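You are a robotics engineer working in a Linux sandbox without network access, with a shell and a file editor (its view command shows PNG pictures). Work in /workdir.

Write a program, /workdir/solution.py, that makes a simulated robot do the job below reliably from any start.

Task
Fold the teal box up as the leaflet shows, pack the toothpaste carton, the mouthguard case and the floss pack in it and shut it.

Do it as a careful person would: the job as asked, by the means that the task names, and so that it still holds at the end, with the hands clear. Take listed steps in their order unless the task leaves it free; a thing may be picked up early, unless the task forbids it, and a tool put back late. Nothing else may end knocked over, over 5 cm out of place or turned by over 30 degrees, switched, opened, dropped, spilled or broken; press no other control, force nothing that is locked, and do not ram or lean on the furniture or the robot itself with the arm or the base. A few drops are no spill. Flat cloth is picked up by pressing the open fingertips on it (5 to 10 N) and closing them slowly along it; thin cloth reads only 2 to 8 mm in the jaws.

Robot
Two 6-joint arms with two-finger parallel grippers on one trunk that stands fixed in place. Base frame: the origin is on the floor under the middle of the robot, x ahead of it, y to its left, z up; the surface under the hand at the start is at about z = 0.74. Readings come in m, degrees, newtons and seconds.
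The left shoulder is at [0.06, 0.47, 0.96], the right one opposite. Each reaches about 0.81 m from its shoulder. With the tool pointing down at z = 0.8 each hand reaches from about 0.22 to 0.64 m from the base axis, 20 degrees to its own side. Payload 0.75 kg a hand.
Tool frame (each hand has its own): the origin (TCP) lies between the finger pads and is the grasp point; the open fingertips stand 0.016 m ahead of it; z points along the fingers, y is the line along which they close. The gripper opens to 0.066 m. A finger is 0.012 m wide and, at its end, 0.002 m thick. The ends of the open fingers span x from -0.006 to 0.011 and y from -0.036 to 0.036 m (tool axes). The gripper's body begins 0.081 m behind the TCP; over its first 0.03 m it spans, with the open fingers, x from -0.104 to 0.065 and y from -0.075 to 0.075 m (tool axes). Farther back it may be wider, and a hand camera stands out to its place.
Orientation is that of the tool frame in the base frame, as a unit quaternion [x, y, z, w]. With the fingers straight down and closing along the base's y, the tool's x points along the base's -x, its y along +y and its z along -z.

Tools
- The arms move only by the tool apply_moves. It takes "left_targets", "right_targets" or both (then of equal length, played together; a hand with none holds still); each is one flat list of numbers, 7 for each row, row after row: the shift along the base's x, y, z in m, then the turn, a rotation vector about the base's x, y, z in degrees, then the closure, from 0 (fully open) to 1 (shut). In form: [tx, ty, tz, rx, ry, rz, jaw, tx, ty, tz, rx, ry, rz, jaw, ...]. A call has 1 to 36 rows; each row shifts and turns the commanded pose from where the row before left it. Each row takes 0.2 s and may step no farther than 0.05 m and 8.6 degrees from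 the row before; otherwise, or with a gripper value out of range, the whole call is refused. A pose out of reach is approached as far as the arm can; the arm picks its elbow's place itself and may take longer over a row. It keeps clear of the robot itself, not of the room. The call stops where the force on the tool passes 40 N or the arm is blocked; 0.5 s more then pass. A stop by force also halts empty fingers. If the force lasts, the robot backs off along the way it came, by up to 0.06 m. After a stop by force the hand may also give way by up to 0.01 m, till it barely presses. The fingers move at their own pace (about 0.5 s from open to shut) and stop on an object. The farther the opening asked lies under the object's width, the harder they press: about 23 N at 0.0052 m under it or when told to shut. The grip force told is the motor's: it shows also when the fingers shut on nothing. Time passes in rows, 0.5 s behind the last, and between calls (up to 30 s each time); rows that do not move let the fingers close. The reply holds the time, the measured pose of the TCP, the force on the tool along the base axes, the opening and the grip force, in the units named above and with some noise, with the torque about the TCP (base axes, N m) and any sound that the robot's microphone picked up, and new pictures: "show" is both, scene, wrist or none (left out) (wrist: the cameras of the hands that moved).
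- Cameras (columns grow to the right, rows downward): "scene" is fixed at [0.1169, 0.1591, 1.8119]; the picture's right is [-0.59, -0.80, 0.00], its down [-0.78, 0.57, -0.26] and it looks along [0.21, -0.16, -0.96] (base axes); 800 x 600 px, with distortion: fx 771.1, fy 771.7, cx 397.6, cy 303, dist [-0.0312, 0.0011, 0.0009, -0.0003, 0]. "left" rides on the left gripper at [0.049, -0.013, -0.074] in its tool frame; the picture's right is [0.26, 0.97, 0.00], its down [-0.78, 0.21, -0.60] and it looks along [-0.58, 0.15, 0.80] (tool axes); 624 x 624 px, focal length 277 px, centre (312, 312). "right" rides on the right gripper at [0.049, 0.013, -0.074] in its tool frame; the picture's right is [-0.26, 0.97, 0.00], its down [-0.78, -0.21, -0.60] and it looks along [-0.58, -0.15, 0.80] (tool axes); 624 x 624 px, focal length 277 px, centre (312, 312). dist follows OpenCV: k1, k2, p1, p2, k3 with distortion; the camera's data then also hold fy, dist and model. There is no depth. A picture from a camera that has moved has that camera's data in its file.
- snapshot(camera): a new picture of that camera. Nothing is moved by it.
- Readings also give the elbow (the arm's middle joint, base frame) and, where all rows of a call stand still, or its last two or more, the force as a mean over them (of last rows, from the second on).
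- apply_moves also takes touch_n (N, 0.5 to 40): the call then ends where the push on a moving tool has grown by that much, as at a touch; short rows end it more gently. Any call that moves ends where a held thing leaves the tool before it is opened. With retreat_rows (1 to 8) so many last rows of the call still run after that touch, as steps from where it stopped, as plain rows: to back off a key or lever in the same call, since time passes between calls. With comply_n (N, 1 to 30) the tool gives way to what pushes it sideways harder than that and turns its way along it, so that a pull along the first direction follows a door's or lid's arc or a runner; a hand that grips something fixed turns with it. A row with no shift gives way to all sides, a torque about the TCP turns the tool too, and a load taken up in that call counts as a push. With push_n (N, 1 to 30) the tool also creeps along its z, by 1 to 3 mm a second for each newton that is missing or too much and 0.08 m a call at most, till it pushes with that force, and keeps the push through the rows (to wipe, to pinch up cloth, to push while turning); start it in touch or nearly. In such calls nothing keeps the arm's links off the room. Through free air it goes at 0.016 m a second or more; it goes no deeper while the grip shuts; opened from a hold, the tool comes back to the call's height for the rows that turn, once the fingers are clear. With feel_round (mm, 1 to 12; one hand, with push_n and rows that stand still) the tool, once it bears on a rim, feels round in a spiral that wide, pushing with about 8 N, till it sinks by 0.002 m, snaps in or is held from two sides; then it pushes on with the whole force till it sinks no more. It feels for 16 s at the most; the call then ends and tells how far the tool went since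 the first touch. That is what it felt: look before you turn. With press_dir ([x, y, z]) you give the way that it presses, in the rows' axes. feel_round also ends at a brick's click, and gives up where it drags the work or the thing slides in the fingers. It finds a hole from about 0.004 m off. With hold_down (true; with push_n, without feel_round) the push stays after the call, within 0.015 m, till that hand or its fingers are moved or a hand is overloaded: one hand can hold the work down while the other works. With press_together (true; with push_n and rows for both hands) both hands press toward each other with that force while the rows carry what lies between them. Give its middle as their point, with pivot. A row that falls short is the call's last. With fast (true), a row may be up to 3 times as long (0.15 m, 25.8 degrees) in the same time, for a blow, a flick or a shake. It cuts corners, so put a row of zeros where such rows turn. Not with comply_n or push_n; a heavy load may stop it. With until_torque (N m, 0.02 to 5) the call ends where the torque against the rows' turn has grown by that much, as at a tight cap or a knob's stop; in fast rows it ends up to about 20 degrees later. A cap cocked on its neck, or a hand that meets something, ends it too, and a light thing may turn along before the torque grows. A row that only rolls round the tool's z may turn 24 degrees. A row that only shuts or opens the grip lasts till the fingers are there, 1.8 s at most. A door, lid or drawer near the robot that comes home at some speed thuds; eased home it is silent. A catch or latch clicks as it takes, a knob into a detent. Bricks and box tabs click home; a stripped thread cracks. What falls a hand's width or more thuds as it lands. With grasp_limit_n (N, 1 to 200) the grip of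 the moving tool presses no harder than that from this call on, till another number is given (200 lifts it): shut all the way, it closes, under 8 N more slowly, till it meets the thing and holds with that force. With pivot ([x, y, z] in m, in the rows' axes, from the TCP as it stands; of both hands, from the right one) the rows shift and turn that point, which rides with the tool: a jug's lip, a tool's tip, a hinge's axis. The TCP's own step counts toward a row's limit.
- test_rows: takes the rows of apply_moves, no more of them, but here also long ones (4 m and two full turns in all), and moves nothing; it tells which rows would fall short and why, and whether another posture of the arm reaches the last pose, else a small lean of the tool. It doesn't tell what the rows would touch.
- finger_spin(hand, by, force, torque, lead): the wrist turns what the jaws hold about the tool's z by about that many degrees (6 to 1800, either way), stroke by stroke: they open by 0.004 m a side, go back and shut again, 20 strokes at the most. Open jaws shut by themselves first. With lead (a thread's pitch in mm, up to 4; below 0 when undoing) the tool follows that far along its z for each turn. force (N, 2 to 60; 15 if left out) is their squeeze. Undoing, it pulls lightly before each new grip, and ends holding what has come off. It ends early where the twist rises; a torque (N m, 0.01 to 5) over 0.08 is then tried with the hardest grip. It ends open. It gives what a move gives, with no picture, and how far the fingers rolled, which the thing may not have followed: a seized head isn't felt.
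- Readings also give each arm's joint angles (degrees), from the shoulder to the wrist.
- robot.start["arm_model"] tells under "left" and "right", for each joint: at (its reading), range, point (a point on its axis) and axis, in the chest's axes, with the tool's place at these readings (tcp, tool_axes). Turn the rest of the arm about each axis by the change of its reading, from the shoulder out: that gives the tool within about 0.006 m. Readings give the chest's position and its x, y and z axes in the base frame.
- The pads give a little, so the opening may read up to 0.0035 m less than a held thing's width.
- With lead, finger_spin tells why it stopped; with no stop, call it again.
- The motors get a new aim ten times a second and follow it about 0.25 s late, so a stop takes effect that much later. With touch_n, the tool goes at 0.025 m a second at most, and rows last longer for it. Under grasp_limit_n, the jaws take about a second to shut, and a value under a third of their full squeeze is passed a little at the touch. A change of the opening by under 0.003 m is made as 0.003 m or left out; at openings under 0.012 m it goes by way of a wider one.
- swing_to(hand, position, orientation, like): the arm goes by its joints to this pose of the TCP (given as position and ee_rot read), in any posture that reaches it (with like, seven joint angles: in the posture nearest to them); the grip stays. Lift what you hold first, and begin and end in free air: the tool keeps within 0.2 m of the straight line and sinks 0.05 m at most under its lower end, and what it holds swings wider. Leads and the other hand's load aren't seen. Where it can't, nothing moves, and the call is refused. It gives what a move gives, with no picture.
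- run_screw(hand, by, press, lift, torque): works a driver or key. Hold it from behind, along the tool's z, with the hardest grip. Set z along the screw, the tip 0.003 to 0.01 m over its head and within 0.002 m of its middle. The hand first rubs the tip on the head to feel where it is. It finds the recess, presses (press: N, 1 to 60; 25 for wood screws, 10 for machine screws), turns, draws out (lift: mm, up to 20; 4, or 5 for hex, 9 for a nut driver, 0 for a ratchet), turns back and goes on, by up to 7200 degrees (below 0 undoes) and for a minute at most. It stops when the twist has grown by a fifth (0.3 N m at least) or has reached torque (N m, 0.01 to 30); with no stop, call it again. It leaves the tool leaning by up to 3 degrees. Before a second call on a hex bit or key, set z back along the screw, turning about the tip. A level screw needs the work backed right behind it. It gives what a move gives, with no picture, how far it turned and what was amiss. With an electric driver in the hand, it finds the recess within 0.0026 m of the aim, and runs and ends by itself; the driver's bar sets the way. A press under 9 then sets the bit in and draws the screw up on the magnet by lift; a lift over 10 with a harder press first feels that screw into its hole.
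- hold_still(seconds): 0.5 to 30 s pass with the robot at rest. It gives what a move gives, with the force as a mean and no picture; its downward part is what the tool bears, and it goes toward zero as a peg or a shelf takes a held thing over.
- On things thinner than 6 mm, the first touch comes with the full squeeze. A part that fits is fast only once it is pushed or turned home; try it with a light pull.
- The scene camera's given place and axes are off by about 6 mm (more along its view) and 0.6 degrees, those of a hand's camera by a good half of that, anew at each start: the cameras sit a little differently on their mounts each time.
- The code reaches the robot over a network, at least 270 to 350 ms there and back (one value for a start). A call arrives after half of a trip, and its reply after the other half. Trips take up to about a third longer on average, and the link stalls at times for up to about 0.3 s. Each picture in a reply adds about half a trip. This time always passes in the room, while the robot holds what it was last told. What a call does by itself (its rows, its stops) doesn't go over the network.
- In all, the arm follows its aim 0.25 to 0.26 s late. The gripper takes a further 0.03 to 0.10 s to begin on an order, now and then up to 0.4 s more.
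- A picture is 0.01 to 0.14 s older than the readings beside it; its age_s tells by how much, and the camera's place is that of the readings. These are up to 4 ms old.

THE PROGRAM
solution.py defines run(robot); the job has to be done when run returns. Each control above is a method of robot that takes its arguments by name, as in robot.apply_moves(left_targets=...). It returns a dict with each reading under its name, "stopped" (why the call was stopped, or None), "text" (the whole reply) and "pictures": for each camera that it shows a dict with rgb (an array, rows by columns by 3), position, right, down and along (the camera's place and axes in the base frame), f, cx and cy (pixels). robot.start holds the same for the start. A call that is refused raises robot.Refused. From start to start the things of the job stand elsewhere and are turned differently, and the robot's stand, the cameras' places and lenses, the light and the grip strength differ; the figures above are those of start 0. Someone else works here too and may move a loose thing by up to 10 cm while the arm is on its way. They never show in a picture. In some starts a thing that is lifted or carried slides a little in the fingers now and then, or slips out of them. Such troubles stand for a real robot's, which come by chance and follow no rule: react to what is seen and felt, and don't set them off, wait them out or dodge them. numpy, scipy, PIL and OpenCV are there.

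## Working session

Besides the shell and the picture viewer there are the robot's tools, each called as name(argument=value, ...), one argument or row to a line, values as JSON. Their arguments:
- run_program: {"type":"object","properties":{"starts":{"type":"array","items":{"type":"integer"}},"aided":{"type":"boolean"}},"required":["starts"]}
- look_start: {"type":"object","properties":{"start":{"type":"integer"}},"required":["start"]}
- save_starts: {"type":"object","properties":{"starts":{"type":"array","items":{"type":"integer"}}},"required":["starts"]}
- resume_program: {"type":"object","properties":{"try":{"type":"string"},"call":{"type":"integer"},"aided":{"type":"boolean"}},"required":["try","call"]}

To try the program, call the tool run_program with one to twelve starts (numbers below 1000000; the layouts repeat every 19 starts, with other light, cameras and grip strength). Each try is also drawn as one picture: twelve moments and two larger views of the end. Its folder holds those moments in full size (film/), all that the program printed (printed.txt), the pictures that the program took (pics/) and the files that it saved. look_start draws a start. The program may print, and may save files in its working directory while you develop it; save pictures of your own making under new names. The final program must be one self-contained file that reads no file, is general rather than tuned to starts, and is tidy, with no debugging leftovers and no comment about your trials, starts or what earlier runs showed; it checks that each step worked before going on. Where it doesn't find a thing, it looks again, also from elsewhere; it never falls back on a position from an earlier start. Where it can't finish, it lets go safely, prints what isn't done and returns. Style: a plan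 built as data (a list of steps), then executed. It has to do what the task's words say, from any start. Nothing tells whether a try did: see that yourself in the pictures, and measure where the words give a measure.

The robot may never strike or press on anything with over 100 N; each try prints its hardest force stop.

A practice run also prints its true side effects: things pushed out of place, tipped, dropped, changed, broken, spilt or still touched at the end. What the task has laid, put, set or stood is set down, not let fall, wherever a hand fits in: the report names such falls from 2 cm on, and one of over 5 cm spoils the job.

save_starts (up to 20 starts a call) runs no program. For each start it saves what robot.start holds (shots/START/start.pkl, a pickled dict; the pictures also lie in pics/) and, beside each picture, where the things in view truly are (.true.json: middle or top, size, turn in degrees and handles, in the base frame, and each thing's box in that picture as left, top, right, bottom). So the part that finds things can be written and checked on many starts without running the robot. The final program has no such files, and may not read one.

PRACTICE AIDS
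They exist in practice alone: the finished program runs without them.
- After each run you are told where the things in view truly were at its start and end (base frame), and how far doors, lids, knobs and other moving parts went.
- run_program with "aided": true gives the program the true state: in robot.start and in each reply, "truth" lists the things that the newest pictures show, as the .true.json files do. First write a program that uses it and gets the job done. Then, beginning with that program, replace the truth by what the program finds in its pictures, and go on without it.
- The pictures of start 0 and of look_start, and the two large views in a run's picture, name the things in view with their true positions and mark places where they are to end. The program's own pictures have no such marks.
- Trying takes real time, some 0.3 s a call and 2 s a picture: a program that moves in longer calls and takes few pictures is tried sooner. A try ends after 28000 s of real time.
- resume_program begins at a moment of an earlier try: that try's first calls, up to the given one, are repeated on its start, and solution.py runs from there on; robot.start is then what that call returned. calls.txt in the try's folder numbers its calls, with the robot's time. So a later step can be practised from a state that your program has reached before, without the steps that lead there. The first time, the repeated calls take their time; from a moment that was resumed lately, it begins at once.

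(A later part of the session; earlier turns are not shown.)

```bash
cd /workdir && wc -l src/*.py && cat src/a_head.py src/b_box.py
```

```text
  127 src/a_head.py
   92 src/b_box.py
  299 src/c_track.py
  113 src/c_work.py
  255 src/d_rig.py
  510 src/e_steps.py
  142 src/e_things.py
   53 src/f_plan.py
 1591 total
"""Fold the teal mailer box, pack the three things in it and shut it.

The box is tracked as a chain of hinged panels in the pictures of all three cameras. The same
filter learns how far each hand truly is from where its motors say it is.

Box axes (mm): X points away from the robot, Y toward the lid, Z up from the table.
"""
import re
from dataclasses import dataclass, field

import cv2
import numpy as np
from scipy.ndimage import map_coordinates
from scipy.spatial.transform import Rotation

TABLE = 0.74
HANDS = ("left", "right")
EX, EY, EZ = np.eye(3)


class Trouble(Exception):
    """A step did not work out."""


# ---------------------------------------------------------------- geometry

def unit(v):
    v = np.asarray(v, float)
    return v / np.maximum(np.linalg.norm(v, axis=-1, keepdims=True), 1e-12)


def sin(degrees):
    return np.sin(np.radians(degrees))


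def cos(degrees):
    return np.cos(np.radians(degrees))


def wrap(degrees):
    return (degrees + 180) % 360 - 180


def turn(vector):
    """Rotation matrix of a rotation vector in degrees."""
    return Rotation.from_rotvec(np.asarray(vector, float), degrees=True).as_matrix()


def turn_between(start, end):
    return Rotation.from_matrix(end @ start.T).as_rotvec(degrees=True)


def axes(z, y):
    """Tool orientation with the fingers along z, closing along y."""
    z = unit(z)
    y = unit(np.asarray(y, float) - z * (z @ y))
    return np.column_stack([np.cross(y, z), y, z])


def placed(rotation, position):
    frame = np.eye(4)
    frame[:3, :3], frame[:3, 3] = rotation, position
    return frame


def apply(frame, points):
    return np.asarray(points, float) @ frame[:3, :3].T + frame[:3, 3]


def nudged(frame, change):
    """The frame shifted by change[:3] (m) and turned about its origin by change[3:] (degrees)."""
    return placed(turn(change[3:]) @ frame[:3, :3], frame[:3, 3] + change[:3])


# ---------------------------------------------------------------- the arms

SHOULDER = {"left": np.array([0.06, 0.47, 0.96]), "right": np.array([0.06, -0.47, 0.96])}
JOINT_SIGN = {"left": np.array([-1, 1, 1, -1, 1, -1]), "right": np.ones(6)}
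UPPER_ARM, FOREARM, WRIST_TO_TCP = np.array([0.05955, 0, 0.3]), 0.3, 0.2
JOINT_LOW = np.array([-172, -60, 35, -170, -100, -170])
JOINT_HIGH = np.array([172, 68, 174, 170, 120, 170])
FINGERTIP = np.array([0.0039, 0, 0.016])
OPEN = 66.0
MOUNT = {"left": placed(turn([-31.16, -23.97, 72.43]), [0.0488, -0.0127, -0.0743]),
         "right": placed(turn([-25.67, -33.36, 100.80]), [0.0488, 0.0127, -0.0743])}


def forward(hand, q):
    """The tool's frame, and each joint's axis and a point on it."""
    base = turn(EZ * q[0])
    upper = base @ turn(EY * q[1])
    fore = upper @ turn(EY * q[2])
    rolled = fore @ turn(EZ * q[3])
    tool = rolled @ turn(EY * q[4]) @ turn(EZ * q[5])
    elbow = SHOULDER[hand] + upper @ UPPER_ARM
    wrist = elbow + fore[:, 2] * FOREARM
    joint_axes = np.array([EZ, base[:, 1], base[:, 1], fore[:, 2], rolled[:, 1], tool[:, 2]])
    points = np.array([SHOULDER[hand], SHOULDER[hand], elbow, wrist, wrist, wrist])
    return placed(tool, wrist + tool[:, 2] * WRIST_TO_TCP), joint_axes, points


def inverse(hand, tool, near):
    """The joint angles for a tool frame that lie nearest to the given ones."""
    reach = tool[:3, 3] - tool[:3, 2] * WRIST_TO_TCP - SHOULDER[hand]
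    length, crank = np.linalg.norm(UPPER_ARM), np.arctan2(UPPER_ARM[0], UPPER_ARM[2])
    bend = np.arccos(np.clip((reach @ reach - length ** 2 - FOREARM ** 2) / (2 * length * FOREARM), -1, 1))
    lift = (np.arctan2(np.hypot(*reach[:2]), reach[2])
            - np.arctan2(FOREARM * np.sin(bend), length + FOREARM * np.cos(bend)))
    arm = np.degrees([np.arctan2(reach[1], reach[0]), lift - crank, bend + crank])
    rest = (turn(EZ * arm[0]) @ turn(EY * (arm[1] + arm[2]))).T @ tool[:3, :3]
    options = []
    for s in (1, -1):
        wrist = np.degrees([np.arctan2(s * rest[1, 2], s * rest[0, 2]),
                            s * np.arccos(np.clip(rest[2, 2], -1, 1)),
                            np.arctan2(s * rest[2, 1], -s * rest[2, 0])])
        options.append(np.r_[arm, near[3:] + wrap(wrist - near[3:])])
    return min(options, key=lambda q: np.abs(q - near).sum())


def gravity_torques(hand, q):
    tool, joint_axes, points = forward(hand, q)
    shoulder, elbow, wrist = points[[0, 2, 3]]
    masses = [(0.8, 0.3 * shoulder + 0.7 * elbow, 1), (0.75, (elbow + wrist) / 2, 2),
              (0.85, wrist + tool[:3, :3] @ [-0.015, 0, 0.09], 5)]
    return sum(9.81 * mass * np.cross(centre - points, joint_axes)[:, 2] * (np.arange(6) <= last)
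               for mass, centre, last in masses)


# ---------------------------------------------------------------- the box

def mirrored(outline, sx=-1, sy=1):
    points = [(sx * x, sy * y) for x, y in outline]
    return points if sx * sy > 0 else points[::-1]


def symmetric(right_half):
    return right_half + mirrored(right_half)


HALF_CARD = 1.5
SIDE = [(86.5, -73.3), (139.5, -73.3), (139.5, 73.3), (86.5, 73.3)]
EAR = [(88.6, 73.3), (137.6, 73.3), (137.6, 112.4), (127.8, 132.4), (89.6, 132.4)]
WING = [(82.2, 134.7), (89.8, 137.1), (99.6, 142.5), (108.9, 153), (118.3, 167.4), (127.4, 185.2),
        (127.4, 249.2), (82.2, 266.1)]

# name: parent, a point on the crease, the crease's axis, the outline in the flat blank (anticlockwise)
PANELS = {
    "floor": (None, (0, 0), (0, 0), symmetric([(86.5, -76.5), (86.5, 76.5)])),
    "near side": ("floor", (-86.5, 0), (0, 1), mirrored(SIDE)),
    "far side": ("floor", (86.5, 0), (0, -1), SIDE),
    "near front ear": ("near side", (0, -73.3), (-1, 0), mirrored(EAR, -1, -1)),
    "far front ear": ("far side", (0, -73.3), (-1, 0), mirrored(EAR, 1, -1)),
    "near back ear": ("near side", (0, 73.3), (1, 0), mirrored(EAR)),
    "far back ear": ("far side", (0, 73.3), (1, 0), EAR),
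    "front wall": ("floor", (0, -76.5), (-1, 0), symmetric([(86.5, -129.6), (86.5, -76.5)])),
    "wall top": ("front wall", (0, -129.6), (-1, 0), symmetric([(83.5, -136.4), (83.5, -129.6)])),
    "inner wall": ("wall top", (0, -136.4), (-1, 0), symmetric([(81, -186.7), (83.5, -136.4)])),
    "back wall": ("floor", (0, 76.5), (1, 0), symmetric([(86.5, 76.5), (86.5, 129.6)])),
    "lid": ("back wall", (0, 129.6), (1, 0), symmetric([(82.2, 129.6), (82.2, 273.1)])),
    "near wing": ("lid", (-82.2, 0), (0, 1), mirrored(WING)),
    "far wing": ("lid", (82.2, 0), (0, -1), WING),
    "flap": ("lid", (0, 273.1), (1, 0), symmetric([(77, 273.1), (65.3, 318.6)])),
}
NAMES = list(PANELS)
PARENT = [NAMES.index(PANELS[name][0] or name) for name in NAMES]
CREASE_POINT = np.array([(*PANELS[name][1], 0) for name in NAMES]) / 1000
CREASE_AXIS = np.array([(*PANELS[name][2], 0) for name in NAMES], float)


def panel_frames(pose, angles):
    """Each panel's frame for a pose (x, y, yaw) and the crease angles in the order of NAMES[1:]."""
    frames = [placed(turn(EZ * pose[2]), [pose[0], pose[1], TABLE + HALF_CARD / 1000])]
    for i, rotation in enumerate(turn(CREASE_AXIS[1:] * np.asarray(angles)[:, None]), 1):
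        frames.append(frames[PARENT[i]] @ placed(rotation, CREASE_POINT[i] - rotation @ CREASE_POINT[i]))
    return np.array(frames)


def survey_panels():
    """The panels as bounding planes, as points along their rims, and which creases carry them."""
    planes, cut, rims = [], [], []
    carried = np.eye(len(NAMES), dtype=bool)
    for i, name in enumerate(NAMES):
        carried[i] |= carried[PARENT[i]]
        creases = [k for k in range(1, len(NAMES)) if i in (k, PARENT[k])]
        corners = np.array([(x, y, 0) for x, y in PANELS[name][3]]) / 1000
        bounds = [(*EZ, HALF_CARD / 1000, False), (*-EZ, HALF_CARD / 1000, False)]
        for a, b in zip(corners, np.roll(corners, -1, 0)):
            along = unit(b - a)
            out = np.cross(along, EZ)
            folded = any(np.abs(np.cross([a, b] - CREASE_POINT[k], CREASE_AXIS[k])).max() < 1e-4 for k in creases)
            bounds.append((*out, out @ a, not folded))
            count = int(max(1, np.linalg.norm(b - a) // 0.004))
            for point in a + np.outer((np.arange(count) + 0.5) / count, b - a):
                on_tab = point[1] < -0.186 and 0.028 < abs(point[0]) < 0.066
                rims += [(i, *(point + side * EZ * HALF_CARD / 1000), *along) for side in (1, -1) if not on_tab]
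        bounds = np.array(bounds + bounds[:1] * (10 - len(bounds)))
        planes.append(bounds[:, :4])
        cut.append(bounds[:, 4] > 0)
    rims = np.array(rims)
    return np.array(planes), np.array(cut), rims[:, 0].astype(int), rims[:, 1:4], rims[:, 4:], carried


PLANES, CUT_EDGE, RIM_PANEL, RIM_POINT, RIM_ALONG, CARRIED_BY = survey_panels()


def cast_rays(frames, eye, targets):
    """Where rays from the eye first meet the card (1 is at the target), and whether it is teal there."""
    normals = np.einsum("pij,pkj->kpi", frames[:, :3, :3], PLANES[..., :3])
    gaps = PLANES[..., 3].T + np.einsum("kpi,pi->kp", normals, frames[:, :3, 3] - eye)
    rates = (normals @ (targets - eye).T).astype(np.float32)
    rates[rates == 0] = 1e-9
    crossings = gaps[..., None].astype(np.float32) / rates
    entries = np.where(rates < 0, crossings, 0)
    entry, leave = entries.max(0), np.where(rates > 0, crossings, np.inf).min(0)
    entry[entry >= leave] = np.inf
    panel, ray = entry.argmin(0), np.arange(len(targets))
    face = entries[:, panel, ray].argmax(0)
    return entry[panel, ray], np.isfinite(entry[panel, ray]) & ~CUT_EDGE[panel, face]
```

```bash
cd /workdir && cat src/d_rig.py
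```

```text
# ---------------------------------------------------------------- moving

DEAD_BAND = np.array([0.15, 1.05, 0.37, 0.12, 0.2, 0.1])
SAG = np.array([0, 0.18, 0.03, 0.3, 0.15, 0])
STIFFNESS = np.array([2.8, 2.85, 5.3, 2.2, 4.0, 1.0])
DOWN = axes(-EZ, EY)


@dataclass
class Way:
    """A place for the middle of the fingertips, the tool's axes, the opening (mm) and the push (N) there."""
    position: np.ndarray
    rotation: np.ndarray
    opening: float = None
    push: np.ndarray = field(default_factory=lambda: np.zeros(3))


class Spot:
    """Axes that lie on the table, in which ways are given in mm."""

    def __init__(self, x, y, yaw):
        self.pose = np.array([x, y, yaw])
        self.frame = placed(turn(EZ * yaw), [x, y, TABLE])

    def __call__(self, point, rotation, opening=None, push=(0, 0, 0)):
        yaw = self.frame[:3, :3]
        return Way(apply(self.frame, np.divide(point, 1000)), yaw @ rotation, opening, yaw @ push)

    def local(self, position):
        return (position - self.frame[:3, 3]) @ self.frame[:3, :3] * 1000


def closure(opening):
    return float(np.clip(1 - opening / OPEN, 0, 1))


def row_between(start, end):
    """The shift and turn from one frame to another, and how many rows they take."""
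    row = np.r_[end[:3, 3] - start[:3, 3], turn_between(start[:3, :3], end[:3, :3])]
    return row, max(1, np.linalg.norm(row[:3]) / 0.0495, np.linalg.norm(row[3:]) / 8.5)


class Arm:
    """Turns ways into rows, making up for the joints' friction, sag and reading errors."""

    def __init__(self, hand, tracker, reading):
        self.hand, self.tracker, self.slack, self.rise = hand, tracker, np.zeros(6), 0
        self.read(reading)
        self.settle()
        self.opening = self.width

    def read(self, reading):
        joints = np.array(reading[self.hand + "_joint angles"])[[0, 1, 3, 4, 5, 6]] * JOINT_SIGN[self.hand]
        tool, joint_axes, points = forward(self.hand, joints)
        slopes = np.cross(joint_axes, tool[:3, 3] - points)
        miss = reading[self.hand + "_position"] - tool[:3, 3]
        self.joints = joints + np.degrees(slopes @ np.linalg.solve(slopes.T @ slopes + 0.01 * np.eye(3), miss))
        self.tracker.arm_moved(self.hand, self.joints)
        self.width = self.tracker.width[self.hand] = reading[self.hand + "_grip_width"] * 1000
        self.squeeze = reading[self.hand + "_finger_force"]
        self.force = np.array(reading[self.hand + "_contact_force"])

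    def command_for(self, joints, push):
        tool, joint_axes, points = forward(self.hand, joints)
        wind_up = np.cross(joint_axes, apply(tool, FINGERTIP) - points) @ push / STIFFNESS
        return forward(self.hand, joints + wind_up + self.slack - SAG * gravity_torques(self.hand, joints))[0]

    def push_for(self, shift):
        """The push on the fingertips that makes the joints give by this much."""
        tool, joint_axes, points = forward(self.hand, self.joints)
        levers = np.cross(joint_axes, apply(tool, FINGERTIP) - points)
        return np.linalg.solve(levers.T @ (levers * np.radians(1 / STIFFNESS)[:, None]), shift)

    def settle(self):
        """Take the arm's present place as the one that its command stands for."""
        self.goal, self.push, self.rise = self.joints, np.zeros(3), 0
        self.command = self.command_for(self.goal, self.push)

    def way_at(self, joints):
        tool = self.tracker.tool(self.hand, joints)
        return Way(apply(tool, FINGERTIP) - self.rise * EZ, tool[:3, :3])

    def here(self):
        return self.way_at(self.joints)

    def joints_for(self, way, near):
        error, shift = self.tracker.x[JOINTS[self.hand]], self.tracker.x[SHIFT[self.hand]]
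        tool = placed(way.rotation, way.position + self.rise * EZ - way.rotation @ FINGERTIP - shift)
        return inverse(self.hand, tool, near + error) - error

    def posture(self, way):
        """The joint angles for a way with the forearm and the hand least rolled."""
        return self.joints_for(way, np.array([0, 0, 90, 0, 60, 0.0]))

    def plan(self, ways, step, degrees):
        """The commanded frames and openings, one for each row, that lead through the ways."""
        frames, openings, start = [self.command], [self.opening], self.way_at(self.goal)
        for way in ways:
            push, opening = self.push, self.opening
            widening = 0 if way.opening is None else way.opening - opening
            shift, swing = way.position - start.position, turn_between(start.rotation, way.rotation)
            count = int(np.ceil(max(1, np.linalg.norm(shift) * 1000 / step, np.linalg.norm(swing) / degrees,
                                    abs(widening) / step, np.linalg.norm(way.push - push) / 7) - 1e-6))
            for part in np.arange(1, count + 1) / count:
                between = Way(start.position + shift * part, turn(swing * part) @ start.rotation)
                joints = self.joints_for(between, self.goal)
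                self.slack = np.clip(self.slack + 10 * (joints - self.goal), -DEAD_BAND, DEAD_BAND)
                self.goal, self.push, self.opening = joints, push + (way.push - push) * part, opening + widening * part
                command = self.command_for(joints, self.push)
                repeats = int(np.ceil(row_between(frames[-1], command)[1]))
                frames += [command] * repeats
                openings += [self.opening] * repeats
            start = way
        # The fingers follow their orders a row sooner than the arm does.
        return list(zip(frames[1:] + frames[-1:] * int(openings[-1] != openings[-2]), openings))

    def rows(self, plan):
        rows = []
        for command, opening in plan:
            row, lengths = row_between(self.command, command)
            self.command = nudged(self.command, row / lengths)
            rows += [*map(float, row / lengths), closure(opening)]
        return rows


class Rig:
    """The robot with its cameras."""

    PARKED = {"left": (0.27, 0.55, 1.03), "right": (0.27, -0.5, 1.03)}

    def __init__(self, robot):
        self.robot, self.tracker = robot, Tracker()
        self.arms = {hand: Arm(hand, self.tracker, robot.start) for hand in HANDS}
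        self.reply, self.seen, self.clicks, self.places, self.attempt = robot.start, None, 0, {}, 0

    def call(self, control, **arguments):
        self.reply = getattr(self.robot, control)(**arguments)
        self.clicks += str(self.reply.get("heard")).count("click")
        if "left_position" in self.reply:
            for arm in self.arms.values():
                arm.read(self.reply)
        return self.reply

    def move(self, step=40, degrees=7.5, pressing=False, holding=False, options=None, **ways):
        """Lead one or both hands through their ways. Raises Trouble if they are stopped."""
        arms = [self.arms[hand] for hand in ways]
        plans = [arm.plan(ways[arm.hand], step, degrees) for arm in arms]
        count, done = max(map(len, plans)), 0
        while done < count:
            part = range(done, min(count, done + 36))
            targets = {arm.hand + "_targets": arm.rows([plan[min(i, len(plan) - 1)] for i in part])
                       for arm, plan in zip(arms, plans)}
            stopped = self.call("apply_moves", **targets, **(options or {}))["stopped"]
            done += len(part)
            if stopped:
                for arm in arms:
                    arm.command = forward(arm.hand, arm.joints)[0]
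                if holding or "left the tool" not in stopped:
                    for arm in arms:
                        arm.goal, arm.push = arm.joints, np.zeros(3)
                    raise Trouble(stopped)
                row = re.search(r"row (\d+)", stopped)
                done = part[int(row[1]) - 1] if row else part[-1]
            elif any(float(metres) > 0.006 or float(angle) > 6 for metres, angle in
                     re.findall(r"short by ([\d.]+) m and ([\d.]+) degrees", self.reply["text"])):
                for arm in arms:
                    arm.settle()
                raise Trouble("a place is out of reach")
        if not pressing:
            for arm in arms:
                arm.settle()

    def press(self, **ways):
        """Bear down with each way's push, finding the true height of what lies under the fingers by feel."""
        for _ in range(5):
            self.move(step=4, pressing=True, **{hand: [way] for hand, way in ways.items()})
            misses = {hand: self.arms[hand].here().position[2] - way.position[2] for hand, way in ways.items()}
            note(self, "press " + " ".join(f"{m*1000:.1f}/{self.arms[h].force[2]:.0f}" for h, m in misses.items()))
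            if max(map(abs, misses.values())) < 0.0015:
                return
            for hand, miss in misses.items():
                self.arms[hand].rise += miss
        raise Trouble("the card is not under the fingers")

    def lead(self, hand, way, most=12):
        """Go to a way against the card's spring, pushing as much harder as it takes."""
        arm = self.arms[hand]
        push = arm.push
        for _ in range(3):
            self.move(step=10, degrees=5, pressing=True, **{hand: [Way(way.position, way.rotation, way.opening, push)]})
            lag = way.position - arm.here().position
            if np.linalg.norm(lag) < 0.004:
                return
            push = push + 0.7 * arm.push_for(lag)
            push = push * min(1, most / np.linalg.norm(push))

    def bear(self, hand):
        """Push on where the hand is, as hard as the robot's force limit lets it."""
        arm = self.arms[hand]
        way = arm.way_at(arm.goal)
        for _ in range(4):
            spare = 36.5 - np.linalg.norm(arm.force)
            if spare < 2.5:
                return
            way.push = arm.push + unit(arm.push) * 0.75 * min(spare, 12)
            self.move(pressing=True, **{hand: [way]})

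    def follow(self, steps, **manner):
        """Like move, for a list of steps that each give a way for every moving hand."""
        self.move(**{hand: [step[hand] for step in steps] for hand in steps[0]}, **manner)

    def grip(self, hand, opening, limit=200):
        """Move the fingers alone."""
        self.arms[hand].opening = opening
        self.call("apply_moves", **{hand + "_targets": [0] * 6 + [closure(opening)]}, grasp_limit_n=limit)

    def wait(self, seconds):
        self.call("hold_still", seconds=seconds)

    def picture(self, camera):
        return Picture(camera, self.call("snapshot", camera=camera)["pictures"][camera])

    def look(self, camera):
        self.seen = self.picture(camera)
        return self.tracker.update(self.seen)

    def check(self, camera):
        if self.look(camera) < 0.6:
            raise Trouble("the box is not where it was")

    def box(self):
        return Spot(*self.tracker.x[POSE])

    def travel(self, **ways):
        """Go to a way over the top of everything on the table."""
        routes = {}
        for hand, way in ways.items():
            here = self.arms[hand].here()
            height = max(TABLE + 0.12, (self.tracker.rim()[:, 2].max() + 0.04) * (hand == "left"))
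            up, over = (np.r_[w.position[:2], max(w.position[2], height)] for w in (here, way))
            routes[hand] = [Way(up, here.rotation), Way(over, way.rotation, way.opening), way]
            roll = self.arms[hand].posture(way)[5] - self.arms[hand].joints[5]
            if np.linalg.norm(turn_between(here.rotation, way.rotation)) > 140 or abs(roll) > 170:
                routes[hand].insert(1, Way((up + over) / 2, DOWN))
        self.move(**routes)

    def park(self, *hands):
        """Clear the scene camera's view."""
        ways = {hand: Way(np.array(self.PARKED[hand]), axes(-EZ, EX if hand == "left" else -EX)) for hand in hands}
        away = {hand: way for hand, way in ways.items()
                if np.linalg.norm(self.arms[hand].here().position - way.position) > 0.03}
        if away:
            self.travel(**away)
```

```bash
cd /workdir && sed -n 1,270p src/e_steps.py
```

```text
# ---------------------------------------------------------------- the steps

def lean(x, y):
    """The fingers' direction when the hand leans by these angles toward X and toward Y."""
    return unit([-sin(x) / cos(x), -sin(y) / cos(y), -1])


def find_box(rig, turns=range(-45, 46, 3)):
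    """Take a clear look at the box from above, searching the table if it isn't where it was."""
    rig.park(*HANDS)
    if rig.look("scene") < 0.7:
        rig.tracker.search(rig.seen, turns)
        if rig.tracker.update(rig.seen) < 0.6:
            raise Trouble("the box is not in sight")


def get_ready(rig):
    for hand in HANDS:
        picture = Picture(hand, rig.robot.start["pictures"][hand])
        rig.tracker.mount[hand] = fit_mount(picture, rig.arms[hand].width)[0]
    rig.park(*HANDS)
    rig.tracker.x[POSE] = 0.35, 0.15, 0
    rig.tracker.search(rig.picture("scene"), range(-180, 180, 3))
    find_box(rig)


# Where along the box each hand presses to slide it, and how it is held.
ON_BLANK = {"left": (160, axes(lean(0, 10), EX)), "right": (-155, axes(lean(0, -30), -EX))}
ON_TRAY = {"left": (190, axes(lean(0, 10), EY)), "right": (0, axes(lean(0, -12), EY))}


def slide_box(rig, goal):
    """Press a fingertip of each hand on the card and draw the box to its place."""
    spots = ON_TRAY if rig.tracker.angle("front wall") > 45 else ON_BLANK
    for _ in range(4):
        start, miss = rig.box(), goal - rig.box().pose
        if np.hypot(*miss[:2]) < 0.012 and abs(miss[2]) < 4:
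            return
        points = {hand: (np.clip(1000 * (0.3 - start((0, y, 0), DOWN).position[0]), 0, 55), y) for hand, (y, _) in spots.items()}
        if np.linalg.norm(start((*points["right"], 0), DOWN).position[:2] - SHOULDER["right"][:2]) > 0.66:
            points, miss = {"left": points["left"]}, np.array([min(miss[0], 0), 0.6 * miss[1], 0])

        def ways(part, height, press=0):
            spot = Spot(*(start.pose + part * miss))
            return {hand: Way(spot((*point, height), DOWN).position, spots[hand][1], 0, -press * EZ)
                    for hand, point in points.items()}

        rig.travel(**ways(0, 65))
        rig.check("left")
        rig.follow([ways(0, 12)], step=15)
        rig.press(**ways(0, 4, 6))
        rig.follow([ways(part, 4, 6) for part in np.linspace(0, 1, int(2 + np.abs(miss * [120, 120, 0.6]).max()))]
                   + [ways(1, 4), ways(1, 30)], step=15)
        rig.tracker.x[POSE] += miss
        rig.tracker.may_have_slid(15)
        find_box(rig)
    raise Trouble("the box does not slide to its place")


@dataclass
class Flap:
    """A panel that lies flat, and how to take it: at a point of its crease, from which it reaches outward."""
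    name: str
    hand: str
    point: tuple
    outward: tuple
    width: float
    closing: int
    heel: float = 13


def rest_after(angle):
    """The angle to which a crease springs back."""
    return max(0, 0.63 * (angle - 10))


class Folder:
    """A hand astride a crease: its inner fingertip pins the card down, its outer one works the panel."""

    def __init__(self, rig, flap):
        self.rig, self.flap, self.arm = rig, flap, rig.arms[flap.hand]
        self.outward, self.point = np.array([*flap.outward, 0.0]), np.array([*flap.point, 0.0])
        self.wide, self.rest = min(OPEN, flap.width + flap.heel), rig.tracker.angle(flap.name)
        self.home = rig.box().pose

    def way(self, behind, tilt, gap, press=0, up=0, opening=None):
        """The inner fingertip so far behind the crease, and the outer one a gap from it, raised by the tilt."""
        across = cos(tilt) * self.outward + sin(tilt) * EZ
        tool = axes(sin(tilt) * self.outward - cos(tilt) * EZ, self.flap.closing * across)
        heel = self.point - (behind + 2.5) * self.outward + (max(3, -gap * sin(tilt)) + up) * EZ
        return self.rig.box()(heel + (2.5 + gap / 2) * across, tool, opening or gap, -press * EZ)

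    def go(self, *ways, **manner):
        self.rig.move(**{self.flap.hand: ways}, pressing=True, **manner)

    def anchor(self, behind):
        """Correct the box's place by the inner fingertip, which is known to be so far behind the crease."""
        box, here = self.rig.box(), self.arm.here()
        heel = here.position - self.flap.closing * here.rotation[:, 1] * (self.arm.width / 2 + 2.5) / 1000
        miss = (box.local(heel) - self.point) @ self.outward + behind + 2.5
        self.rig.tracker.x[:2] += (box.frame[:3, :3] @ self.outward)[:2] * miss / 1000

    def draw_home(self, behind, gap):
        """Undo the blank's creep by drawing it back under the inner fingertip."""
        creep = self.rig.box().pose[:2] - self.home[:2]
        if np.hypot(*creep) > 0.01:
            self.go(self.way(behind, 3, gap, 6))
            self.rig.tracker.x[:2] -= creep
            self.go(self.way(behind - 2, 3, gap, 5), self.way(behind, 3, gap, 6), step=6)

    def sight(self):
        """Come down over the panel and look at it on the way."""
        hand = self.flap.hand
        self.rig.travel(**{hand: self.way(8, -5, self.wide, up=105)})
        self.rig.look(hand)
        self.rig.move(**{hand: [self.way(8, -5, self.wide, up=25 + self.flap.width * sin(self.rest))]}, step=20)
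        self.rig.check(hand)

    def let_go(self, behind, tilt):
        """Open up, see where the card has slid to, and stand astride the panel again."""
        gap = min(OPEN, self.arm.width + 3)
        self.rig.grip(self.flap.hand, gap)
        self.go(self.way(behind, tilt, gap, up=6), self.way(behind, tilt, max(gap, 45), up=6), step=12)
        self.rig.tracker.expect(self.flap.name, self.rest, 12)
        self.rig.tracker.may_have_slid(12)
        self.rig.look("scene")
        self.go(self.way(4, tilt, OPEN, up=6), self.way(4, 0, OPEN, up=6), step=12)
        note(self.rig, f"rest {self.rest:.0f}")

    def stroke(self, top):
        """Pinch the panel by its edge and tip it up for as long as the pinch holds."""
        start, wide, length = self.rest, self.wide, self.flap.width * cos(self.rest)
        behind, low, level = wide - length, -np.degrees(5.5 / wide), -np.degrees(2.1 / wide)
        self.go(self.way(behind - 5, low, OPEN, up=5), self.way(behind - 5, low, wide, up=3), self.way(behind - 5, low, wide),
                self.way(behind - 5, low, wide, 4), self.way(behind + 4, low, wide, 4), step=6)
        self.anchor(behind)
        self.draw_home(behind + 4, wide)
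        self.go(self.way(behind + 2, level, wide, 4))
        pin, pinch = (20, 12) if start < 2 else (17, 8)
        self.go(self.way(behind + 2, level, wide, pin))
        self.rig.grip(self.flap.hand, length - 10, pinch)
        gap = self.arm.width + 1.5
        behind = gap - length
        self.anchor(behind)
        line = f"w {self.arm.width:.1f}"
        for tilt in (t for t in (2, 8, 11, 14, 17, 24, 33, 42) if t <= top):
            self.go(self.way(behind + 5 + tilt / 8, tilt, gap, pin - tilt / 12, opening=length - 10), degrees=1.5 if tilt < 20 else 3)
            line += f" {tilt}:{self.arm.width:.0f}/{self.arm.squeeze:.0f}"
            if self.arm.squeeze < 2.5:
                break
            self.rest = max(self.rest, rest_after(start + 1.2 * tilt + 2 - 0.7 * (gap - self.arm.width - 3)))
        note(self.rig, line)
        self.let_go(behind + 5 + tilt / 8 + (self.arm.width - gap) / 2, tilt)

    def raise_edge(self, enough, top):
        """Stroke the panel until a stroke has begun from a high enough angle."""
        for _ in range(6):
            start = self.rest
            self.stroke(top)
            if start >= enough:
                return
        raise Trouble(f"the {self.flap.name} does not lift")

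    def sweep(self, behind, path):
        """Pin the card and lead the outer finger along a path of tilts and gaps."""
        self.rig.tracker.expect(self.flap.name, 75, 15)
        self.go(self.way(behind, 3, OPEN, up=4), step=12)
        self.rig.press(**{self.flap.hand: self.way(behind, 3, OPEN, 8)})
        self.draw_home(behind, OPEN)
        for tilt, gap in path:
            self.go(self.way(behind, tilt, gap, 15, opening=self.arm.opening), degrees=5)
            if gap != self.arm.opening:
                self.rig.grip(self.flap.hand, gap, 14)
            if self.arm.width > max(gap + 8, 30):
                raise Trouble(f"the fingers jam on the {self.flap.name}")
            note(self.rig, f"sweep {tilt},{gap}:{self.arm.width:.0f}/{self.arm.squeeze:.0f}")
        self.rig.wait(1)
        gap = self.arm.width + 3
        self.rig.grip(self.flap.hand, gap)
        self.go(self.way(behind, tilt, gap, 10), self.way(behind, tilt / 2, 40, 10), self.way(behind, 0, OPEN, 6),
                self.way(behind, 0, OPEN, up=5), step=8)
        self.arm.settle()
        self.rig.tracker.may_have_slid(15)


def measure(rig, name, low=0, high=120):
    """The angle of a crease as the scene camera sees it."""
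    find_box(rig)
    angles = np.arange(low, high + 1, 2.0)
    scores = rig.tracker.scan(rig.seen, name, angles)
    angle = np.median(angles[scores > scores.max() - 3])
    rig.tracker.expect(name, angle, 3)
    note(rig, f"measured {name} {angle}")
    return angle


def fold_up(rig, flap, goal, behind=None):
    """Raise a flat panel and bend it so far over that it rests at the goal."""
    if rig.tracker.doubt(flap.name) > 8 and measure(rig, flap.name) < 55:
        rig.tracker.expect(flap.name, 10, 12)
    folder = Folder(rig, flap)
    if folder.rest >= goal:
        return
    folder.sight()
    if folder.rest < 55:
        folder.raise_edge(18, 42)
        folder.sweep(8, [(0, OPEN), (0, 44), (0, 26), (0, 7), (46 if behind else 18, 7)])
    if behind:
        rig.look("scene")
        folder.sweep(behind, [(15, OPEN), (20, 45), (35, 30), (42, 18), (42, 5)])
    for ear in (name for name in NAMES if PANELS[name][0] == flap.name):
        rig.tracker.expect(ear, -5, 5)
    if measure(rig, flap.name) < goal:
        rig.tracker.expect(flap.name, rig.tracker.angle(flap.name), 10)
        raise Trouble(f"the {flap.name} does not stand up")


FAR_SIDE = Flap("far side", "left", (86.5, 35), (1, 0), 53, 1)
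NEAR_SIDE = Flap("near side", "left", (-86.5, 35), (-1, 0), 53, -1)


def hold_down(rig, hand, point, tool, press=10):
    """Pin the card with shut fingers until let_up."""
    box = rig.box()
    rig.travel(**{hand: box((*point, 70), tool, 0)})
    rig.check(hand)
    box = rig.box()
    rig.move(step=15, **{hand: [box((*point, 12), tool, 0)]})
    rig.press(**{hand: box((*point, 4), tool, 0, -press * EZ)})


def let_up(rig, hand):
    here = rig.arms[hand].here()
    rig.move(step=15, **{hand: [here, Way(here.position + 0.03 * EZ, here.rotation)]})


def turn_ear(rig, hand, name, goal):
    """Take the ear between the fingers from above and turn it about its crease."""
    tracker, index = rig.tracker, NAMES.index(name)
    sx, sy = np.sign(PANELS[name][3][0])

    def way(angle, up=0, opening=None):
        x = tracker.x.copy()
        x[2 + index], x[2 + PARENT[index]] = angle, np.interp(angle, (50, 110), (81, 88))
        frame = tracker.frames(x)[index]
        tool = frame[:3, :3] @ axes(-sx * EX, -sy * EZ)
        return Way(apply(frame, np.array([sx * 120, sy * 120, 0]) / 1000) + up * EZ / 1000, tool, opening)

    start = max(0, tracker.angle(name))
    rig.travel(**{hand: way(start, 90, 50)})
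    rig.look(hand)
    rig.move(**{hand: [way(start, 31)]})
    rig.check(hand)
    rig.move(step=15, pressing=True, **{hand: [way(start, 31, 36), way(start)]})
    tracker.expect(name, 88, 12)
    rig.grip(hand, 0, 20)
    if not 1.2 < rig.arms[hand].width < 6:
        raise Trouble(f"the {name} is not between the fingers")
    rig.move(step=12, pressing=True, **{hand: [way(angle) for angle in np.linspace(start, goal, 20)]})
    rig.wait(2)
    rig.move(step=12, pressing=True, **{hand: [way(angle) for angle in np.linspace(goal, 90, 8)]})
    rig.grip(hand, 24)
    rig.move(step=20, **{hand: [way(90, 45)]})
    note(rig, "let go")
    tracker.expect(PANELS[name][0], 84, 4)
    tracker.may_have_slid(5)


def fold_ears(rig, end, goal, bend):
```

```bash
cd /workdir && sed -n 270,520p src/e_steps.py; cat src/f_plan.py
```

```text
def fold_ears(rig, end, goal, bend):
    hand, holder, point = ("right", "left", (0, 200)) if end == "front" else ("left", "right", (0, -165))
    names = [f"{side} {end} ear" for side in ("far", "near")]
    for attempt in range(3):
        for name in names:
            if rig.tracker.doubt(name) > 8:
                measure(rig, name, -10, 130)
        todo = [name for name in names if rig.tracker.angle(name) < goal]
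        if not todo:
            return
        hold_down(rig, holder, point, axes(lean(0, 20 * np.sign(point[1])), EY))
        for name in todo:
            turn_ear(rig, hand, name, bend + 5 * attempt)
        let_up(rig, holder)
    raise Trouble(f"the {end} ears do not stay in")


INNER_WALL = Flap("inner wall", "right", (0, -136.4), (0, -1), 50.3, -1, heel=11)


def lift_inner_wall(rig):
    folder = Folder(rig, INNER_WALL)
    folder.sight()
    folder.raise_edge(20, 42)
    rig.park("right")


def astride_front(rig, y, z, gap, slant):
    """The right hand at the front wall, its inner fingertip at y and z."""
    across = np.array([0, cos(slant), sin(slant)])
    return rig.box()(np.array([ROLL_X, y, z]) - across * gap / 2, axes(lean(0, -slant), across), gap)


def roll_front_wall(rig):
    hold_down(rig, "left", (0, 42), axes(lean(0, 40), EY), 14)
    rig.travel(right=astride_front(rig, -205, 60, 0, 45))
    rig.look("right")
    rig.move(step=12, right=[astride_front(rig, -205, 7, 0, 45)])
    arm = rig.arms["right"]
    rig.grip("right", 0, 15)
    rig.tracker.expect("front wall", 50, 12)
    for place in ROLL:
        way = astride_front(rig, *place)
        rig.lead("right", way, 6)
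        note(rig, f"{place} w={arm.width:.0f}/{arm.squeeze:.0f} lag={(1000*(way.position-arm.here().position)[1:]).round()} P={arm.push[1:].round()} F={arm.force.round()}")
    rig.move(step=15, left=[rig.arms["left"].here(), rig.box()((0, 100, 75), axes(lean(0, 40), EY))])
    rig.grip("right", 0)
    note(rig, f"squeezed w={arm.width:.1f} f={arm.squeeze}")
    rig.grip("right", 12)
    for name, angle in (("front wall", 90), ("wall top", 57), ("inner wall", 120), ("near side", 88), ("far side", 88),
                        ("near front ear", 90), ("far front ear", 90)):
        rig.tracker.expect(name, angle, 2)
    rig.tracker.may_have_slid(5)


def click_tabs(rig):
    """Press on the top of the rolled wall while the right hand lines its tabs up with their slots."""
    def way(z, press=0, y=-70.5):
        return rig.box()((-62, y, z), axes(lean(-20, 15), EX), 0, -press * EZ)

    def press_down():
        rig.move(pressing=True, left=[way(56, 13)])
        rig.bear("left")

    clicks = rig.clicks
    rig.travel(left=way(120, y=30))
    for z in (110, 78):
        rig.move(step=20, left=[way(z)])
        rig.look("left")
    rig.move(step=6, left=[way(64)])
    rig.press(left=way(59, 6))
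    press_down()
    for squeeze in (14, 8, 20, 14):
        note(rig, f"pressed {rig.arms['left'].push} {rig.arms['left'].force}".replace("pressed", "bore"))
        if rig.clicks > clicks:
            break
        rig.move(pressing=True, left=[way(57, 5)])
        rig.grip("right", 0, squeeze)
        note(rig, f"squeezed {rig.arms['right'].width:.1f}")
        press_down()
        rig.grip("right", 13)
        rig.bear("left")
        rig.wait(1)
    let_up(rig, "left")
    rig.move(left=[way(120, y=30)])
    rig.grip("right", 50)
    rig.move(step=20, right=[astride_front(rig, -48, 75, 50, 0)])
    if rig.clicks == clicks:
        raise Trouble("the tabs do not click in")
    for name in NAMES[1:3] + ["near front ear", "far front ear", "front wall", "wall top", "inner wall"]:
        rig.tracker.expect(name, 90, 0.7)
    rig.tracker.may_have_slid(8)


def lock_front_wall(rig):
    if rig.tracker.angle("wall top") < 80:
        try:
            roll_front_wall(rig)
            click_tabs(rig)
        except Trouble:
            rig.tracker.expect("front wall", 50, 12)
            raise
    find_box(rig)


FLAP = Flap("flap", "left", (0, 273.1), (0, 1), 45.5, 1)
FAR_WING = Flap("far wing", "left", (82.2, 198), (1, 0), 45.2, 1)
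NEAR_WING = Flap("near wing", "left", (-82.2, 198), (-1, 0), 45.2, -1)


def on_lid(rig, name, point, back, lid, flap=55):
    """Where a point of the lid, a wing or the flap is in the box's axes at these angles of their creases."""
    x = rig.tracker.x.copy()
    x[[2 + NAMES.index(crease) for crease in ("back wall", "lid", "flap")]] = back, lid, flap
    return rig.box().local(apply(rig.tracker.frames(x)[NAMES.index(name)], np.divide(point, 1000)))


def raise_back_wall(rig):
    """Lift the lid by a wing until the back wall stands."""
    def way(back, lid, up=0, opening=None):
        point = on_lid(rig, "near wing", (-110, 189, 0), back, lid)
        return rig.box()(point + up * EZ, axes(lean(0, 8 - 0.46 * (back + lid)), -EX), opening)

    hold_down(rig, "right", (50, 5), axes(lean(0, -20), EY))
    rig.travel(left=way(0, 0, 75, 40))
    rig.look("left")
    rig.move(step=20, left=[way(0, 0, 32)])
    rig.look("left")
    rig.move(step=15, pressing=True, left=[way(0, 0)])
    rig.grip("left", 0, 12)
    if not 1.2 < rig.arms["left"].width < 6:
        raise Trouble("the wing is not between the fingers")
    for angles in ((15, 3), (35, 6), (55, 6), (68, 6), (78, 5), (60, 4), (42, 2)):
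        rig.move(step=15, pressing=True, left=[way(*angles)], options={"show": "both"})
        note(rig, f"{angles} w={rig.arms['left'].width:.1f}")
    rig.grip("left", 24)
    note(rig, "opened")
    here = rig.arms["left"].here()
    rig.move(step=20, left=[Way(here.position - 0.06 * here.rotation[:, 2], here.rotation)])
    let_up(rig, "right")
    rig.tracker.expect("back wall", 38, 12)
    rig.tracker.expect("lid", 0, 12)
    rig.tracker.expect("back wall", measure(rig, "back wall", 0, 70), 9)


def push_box(rig, y):
    """Push the open box over to where the left hand can reach its front."""
    def way(spot, gap):
        return spot((0, -82 - gap, 20), axes(lean(0, -35), -EX), OPEN)

    find_box(rig)
    start, end = rig.box(), Spot(rig.box().pose[0], y, 0)
    if start.pose[1] < y - 0.02:
        rig.travel(right=way(start, 35))
        rig.move(step=10, right=[way(start, 0), way(end, 0), way(end, 35)])
        rig.tracker.x[POSE] = end.pose
        rig.tracker.may_have_slid(15)
        find_box(rig)
    if rig.box().pose[1] < y - 0.02:
        raise Trouble("the box does not slide to its place")


def shut_lid(rig):
    def pin(y, z, press=0):
        tool = turn(EZ * 20) @ axes(lean(0, -61), EY)
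        return rig.box()((25, y, z) - 9 * tool[:, 1], tool, 18, -press * EZ)

    def on_top(back, lid, reach, slant, aside=1, gap=0, press=0):
        away = np.interp(slant, (-5, 25), (20, 0))
        tool = turn(-EX * slant) @ turn(-EY * away) @ DOWN
        point = on_lid(rig, "lid", (25 - 50 * aside, 129.6 + reach, -2 - 5 * sin(away)), back, lid)
        return rig.box()(point - tool[:, 1] * gap / 2, tool, gap, -press * EZ)

    def tuck(lid, flap, depth):
        reach = np.interp(flap, (48, 100), (106, 95))
        span = (on_lid(rig, "flap", (0, 273.1 + depth, -1.5), 87, lid, flap) - on_lid(rig, "lid", (0, 129.6 + reach, -2), 87, lid))
        way = on_top(87, lid, reach, np.degrees(np.arctan2(span[2], -span[1])), 1, min(OPEN, np.linalg.norm(span)))
        way.push = 2 * EY
        return way

    def push(way):
        rig.move(step=10, degrees=5, pressing=True, options={"show": "both"}, left=[way])
        lag = (way.position - rig.arms["left"].here().position) * 1000
        note(rig, f"lag={lag.round()} w={rig.arms['left'].width:.0f}/{way.opening:.0f}")
        if np.linalg.norm(lag) > 16:
            raise Trouble("the lid jams")

    rig.travel(left=rig.box()((-25, -20, 120), turn(-EY * 20) @ DOWN, 0))
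    rig.check("left")
    start = on_top(20, 0, 122, 52, 0)
    rig.travel(left=Way(start.position + [0, 0.07, 0.02], start.rotation, 0), right=pin(-130, 90))
    rig.look("right")
    rig.move(step=15, right=[pin(-80, 70)])
    rig.look("right")
    rig.move(step=8, right=[pin(-72, 62)])
    rig.press(right=pin(-72, 56, 12))
    rig.move(left=[start])
    for place in ((45, 8, 122, 52), (62, 18, 122, 50), (75, 16, 70, 50), (85, 16, 35, 50), (92, 20, 30, 48), (92, 32, 35, 45),
                  (91, 45, 42, 42), (90, 55, 50, 40)):
        push(on_top(*place, aside=0))
    push(on_top(88, 56, 104, 40, gap=OPEN))
    for place in ((57, 48, 29), (58, 75, 29), (60, 98, 29), (63, 110, 29), (69, 113, 28), (75, 112, 26), (81, 110, 22)):
        push(tuck(*place))
    push(on_top(87, 82, 95, 15, gap=OPEN))
    push(on_top(87, 86, 100, 15, gap=30))
    rig.move(step=15, right=[pin(-72, 57), pin(-84, 68)])
    rig.picture("right")
    note(rig, "off")
    rig.move(step=15, right=[pin(-130, 90)])
    push(on_top(87, 92, 105, 10))
    push(on_top(87, 93, 105, 10, press=6))
    let_up(rig, "left")
    for _ in range(3):
        rig.picture("right")
        note(rig, "up")
        rig.wait(10)
    rig.tracker.expect("back wall", 87, 2)
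    rig.tracker.expect("lid", 90, 5)
    rig.tracker.expect("flap", 87, 3)
    rig.park(*HANDS)
    rig.look("scene")
    note(rig, "end")


ROLL_X = 50
ROLL = [(-174, 8, 0, 45), (-160, 22, 0, 45), (-148, 45, 0, 45), (-125, 68, 0, 45), (-100, 80, 0, 45), (-100, 80, 48, 45),
        (-72, 82, 48, 45), (-47, 76, 48, 45), (-35, 58, 51, 25), (-30, 42, 52, 8), (-31, 32, 50, 0), (-37, 22, 44, 0), (-46, 14, 34, 0), (-58, 14, 20, 0)]


def back_off(rig):
    """Take the load off the hands, loosen their hold and draw them back."""
    for hand, arm in rig.arms.items():
        here = arm.here()
        if here.position[2] < TABLE + 0.11:
            try:
                rig.move(**{hand: [here]})
                rig.grip(hand, min(OPEN, arm.width + 35) if arm.width > 1.5 else 0)
                rig.move(step=12, **{hand: [Way(here.position - 0.07 * here.rotation[:, 2], here.rotation)]})
            except Trouble:
                arm.settle()
    rig.tracker.may_have_slid(15)


# ---------------------------------------------------------------- the plan

# What is to be done, where the box has to lie for it (x, y, yaw), the step and its arguments.
PLAN = [
    ("find the blank", None, get_ready),
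    ("clear the toothpaste carton away", None, set_aside, TOOTHPASTE),
    ("clear the mouthguard case away", None, set_aside, MOUTHGUARD),
    ("clear the floss pack away", None, set_aside, FLOSS),
    ("fold the far side up", (0.345, 0.13, 0), fold_up, FAR_SIDE, 74, 28),
    ("fold the near side up", (0.405, 0.13, 8), fold_up, NEAR_SIDE, 74, 28),
    ("fold the back ears in", (0.355, 0.045, 0), fold_ears, "back", 84, 168),
    ("fold the front ears in", (0.345, -0.015, 0), fold_ears, "front", 72, 152),
    ("lift the edge of the front wall", None, lift_inner_wall),
    ("roll the front wall over the ears and click it in", None, lock_front_wall),
    ("crease the lid's flap", (0.345, -0.04, 0), fold_up, FLAP, 40),
    ("crease the far wing", (0.345, -0.04, 0), fold_up, FAR_WING, 85, 30),
    ("crease the near wing", (0.405, -0.04, 0), fold_up, NEAR_WING, 85, 30),
    ("raise the back wall", (0.335, -0.02, 0), raise_back_wall),
    ("pack the toothpaste carton", None, pack, TOOTHPASTE),
    ("pack the mouthguard case", None, pack, MOUTHGUARD),
    ("pack the floss pack", None, pack, FLOSS),
    ("push the box within the left hand's reach", None, push_box, 0.1),
    ("shut the lid", None, shut_lid),
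]
ATTEMPTS = 4


def carry_out(rig, place, step, *arguments):
    """Try a step until its own checks pass. Returns what went wrong last, or None."""
    for rig.attempt in range(ATTEMPTS):
        try:
            if rig.attempt:
                find_box(rig)
            if place:
                slide_box(rig, place)
            return step(rig, *arguments)
        except (Trouble, rig.robot.Refused) as trouble:
            reason = str(trouble)
            note_trouble(rig, trouble)
            back_off(rig)
    return reason


def run(robot):
    rig = Rig(robot)
    for done, (words, *step) in enumerate(PLAN):
        if reason := carry_out(rig, *step):
            print(f"Could not {words}: {reason}.")
            print("Not done:", "; ".join(words for words, *_ in PLAN[done:]) + ".")
            return
    print("The box is folded, packed and shut.")
```

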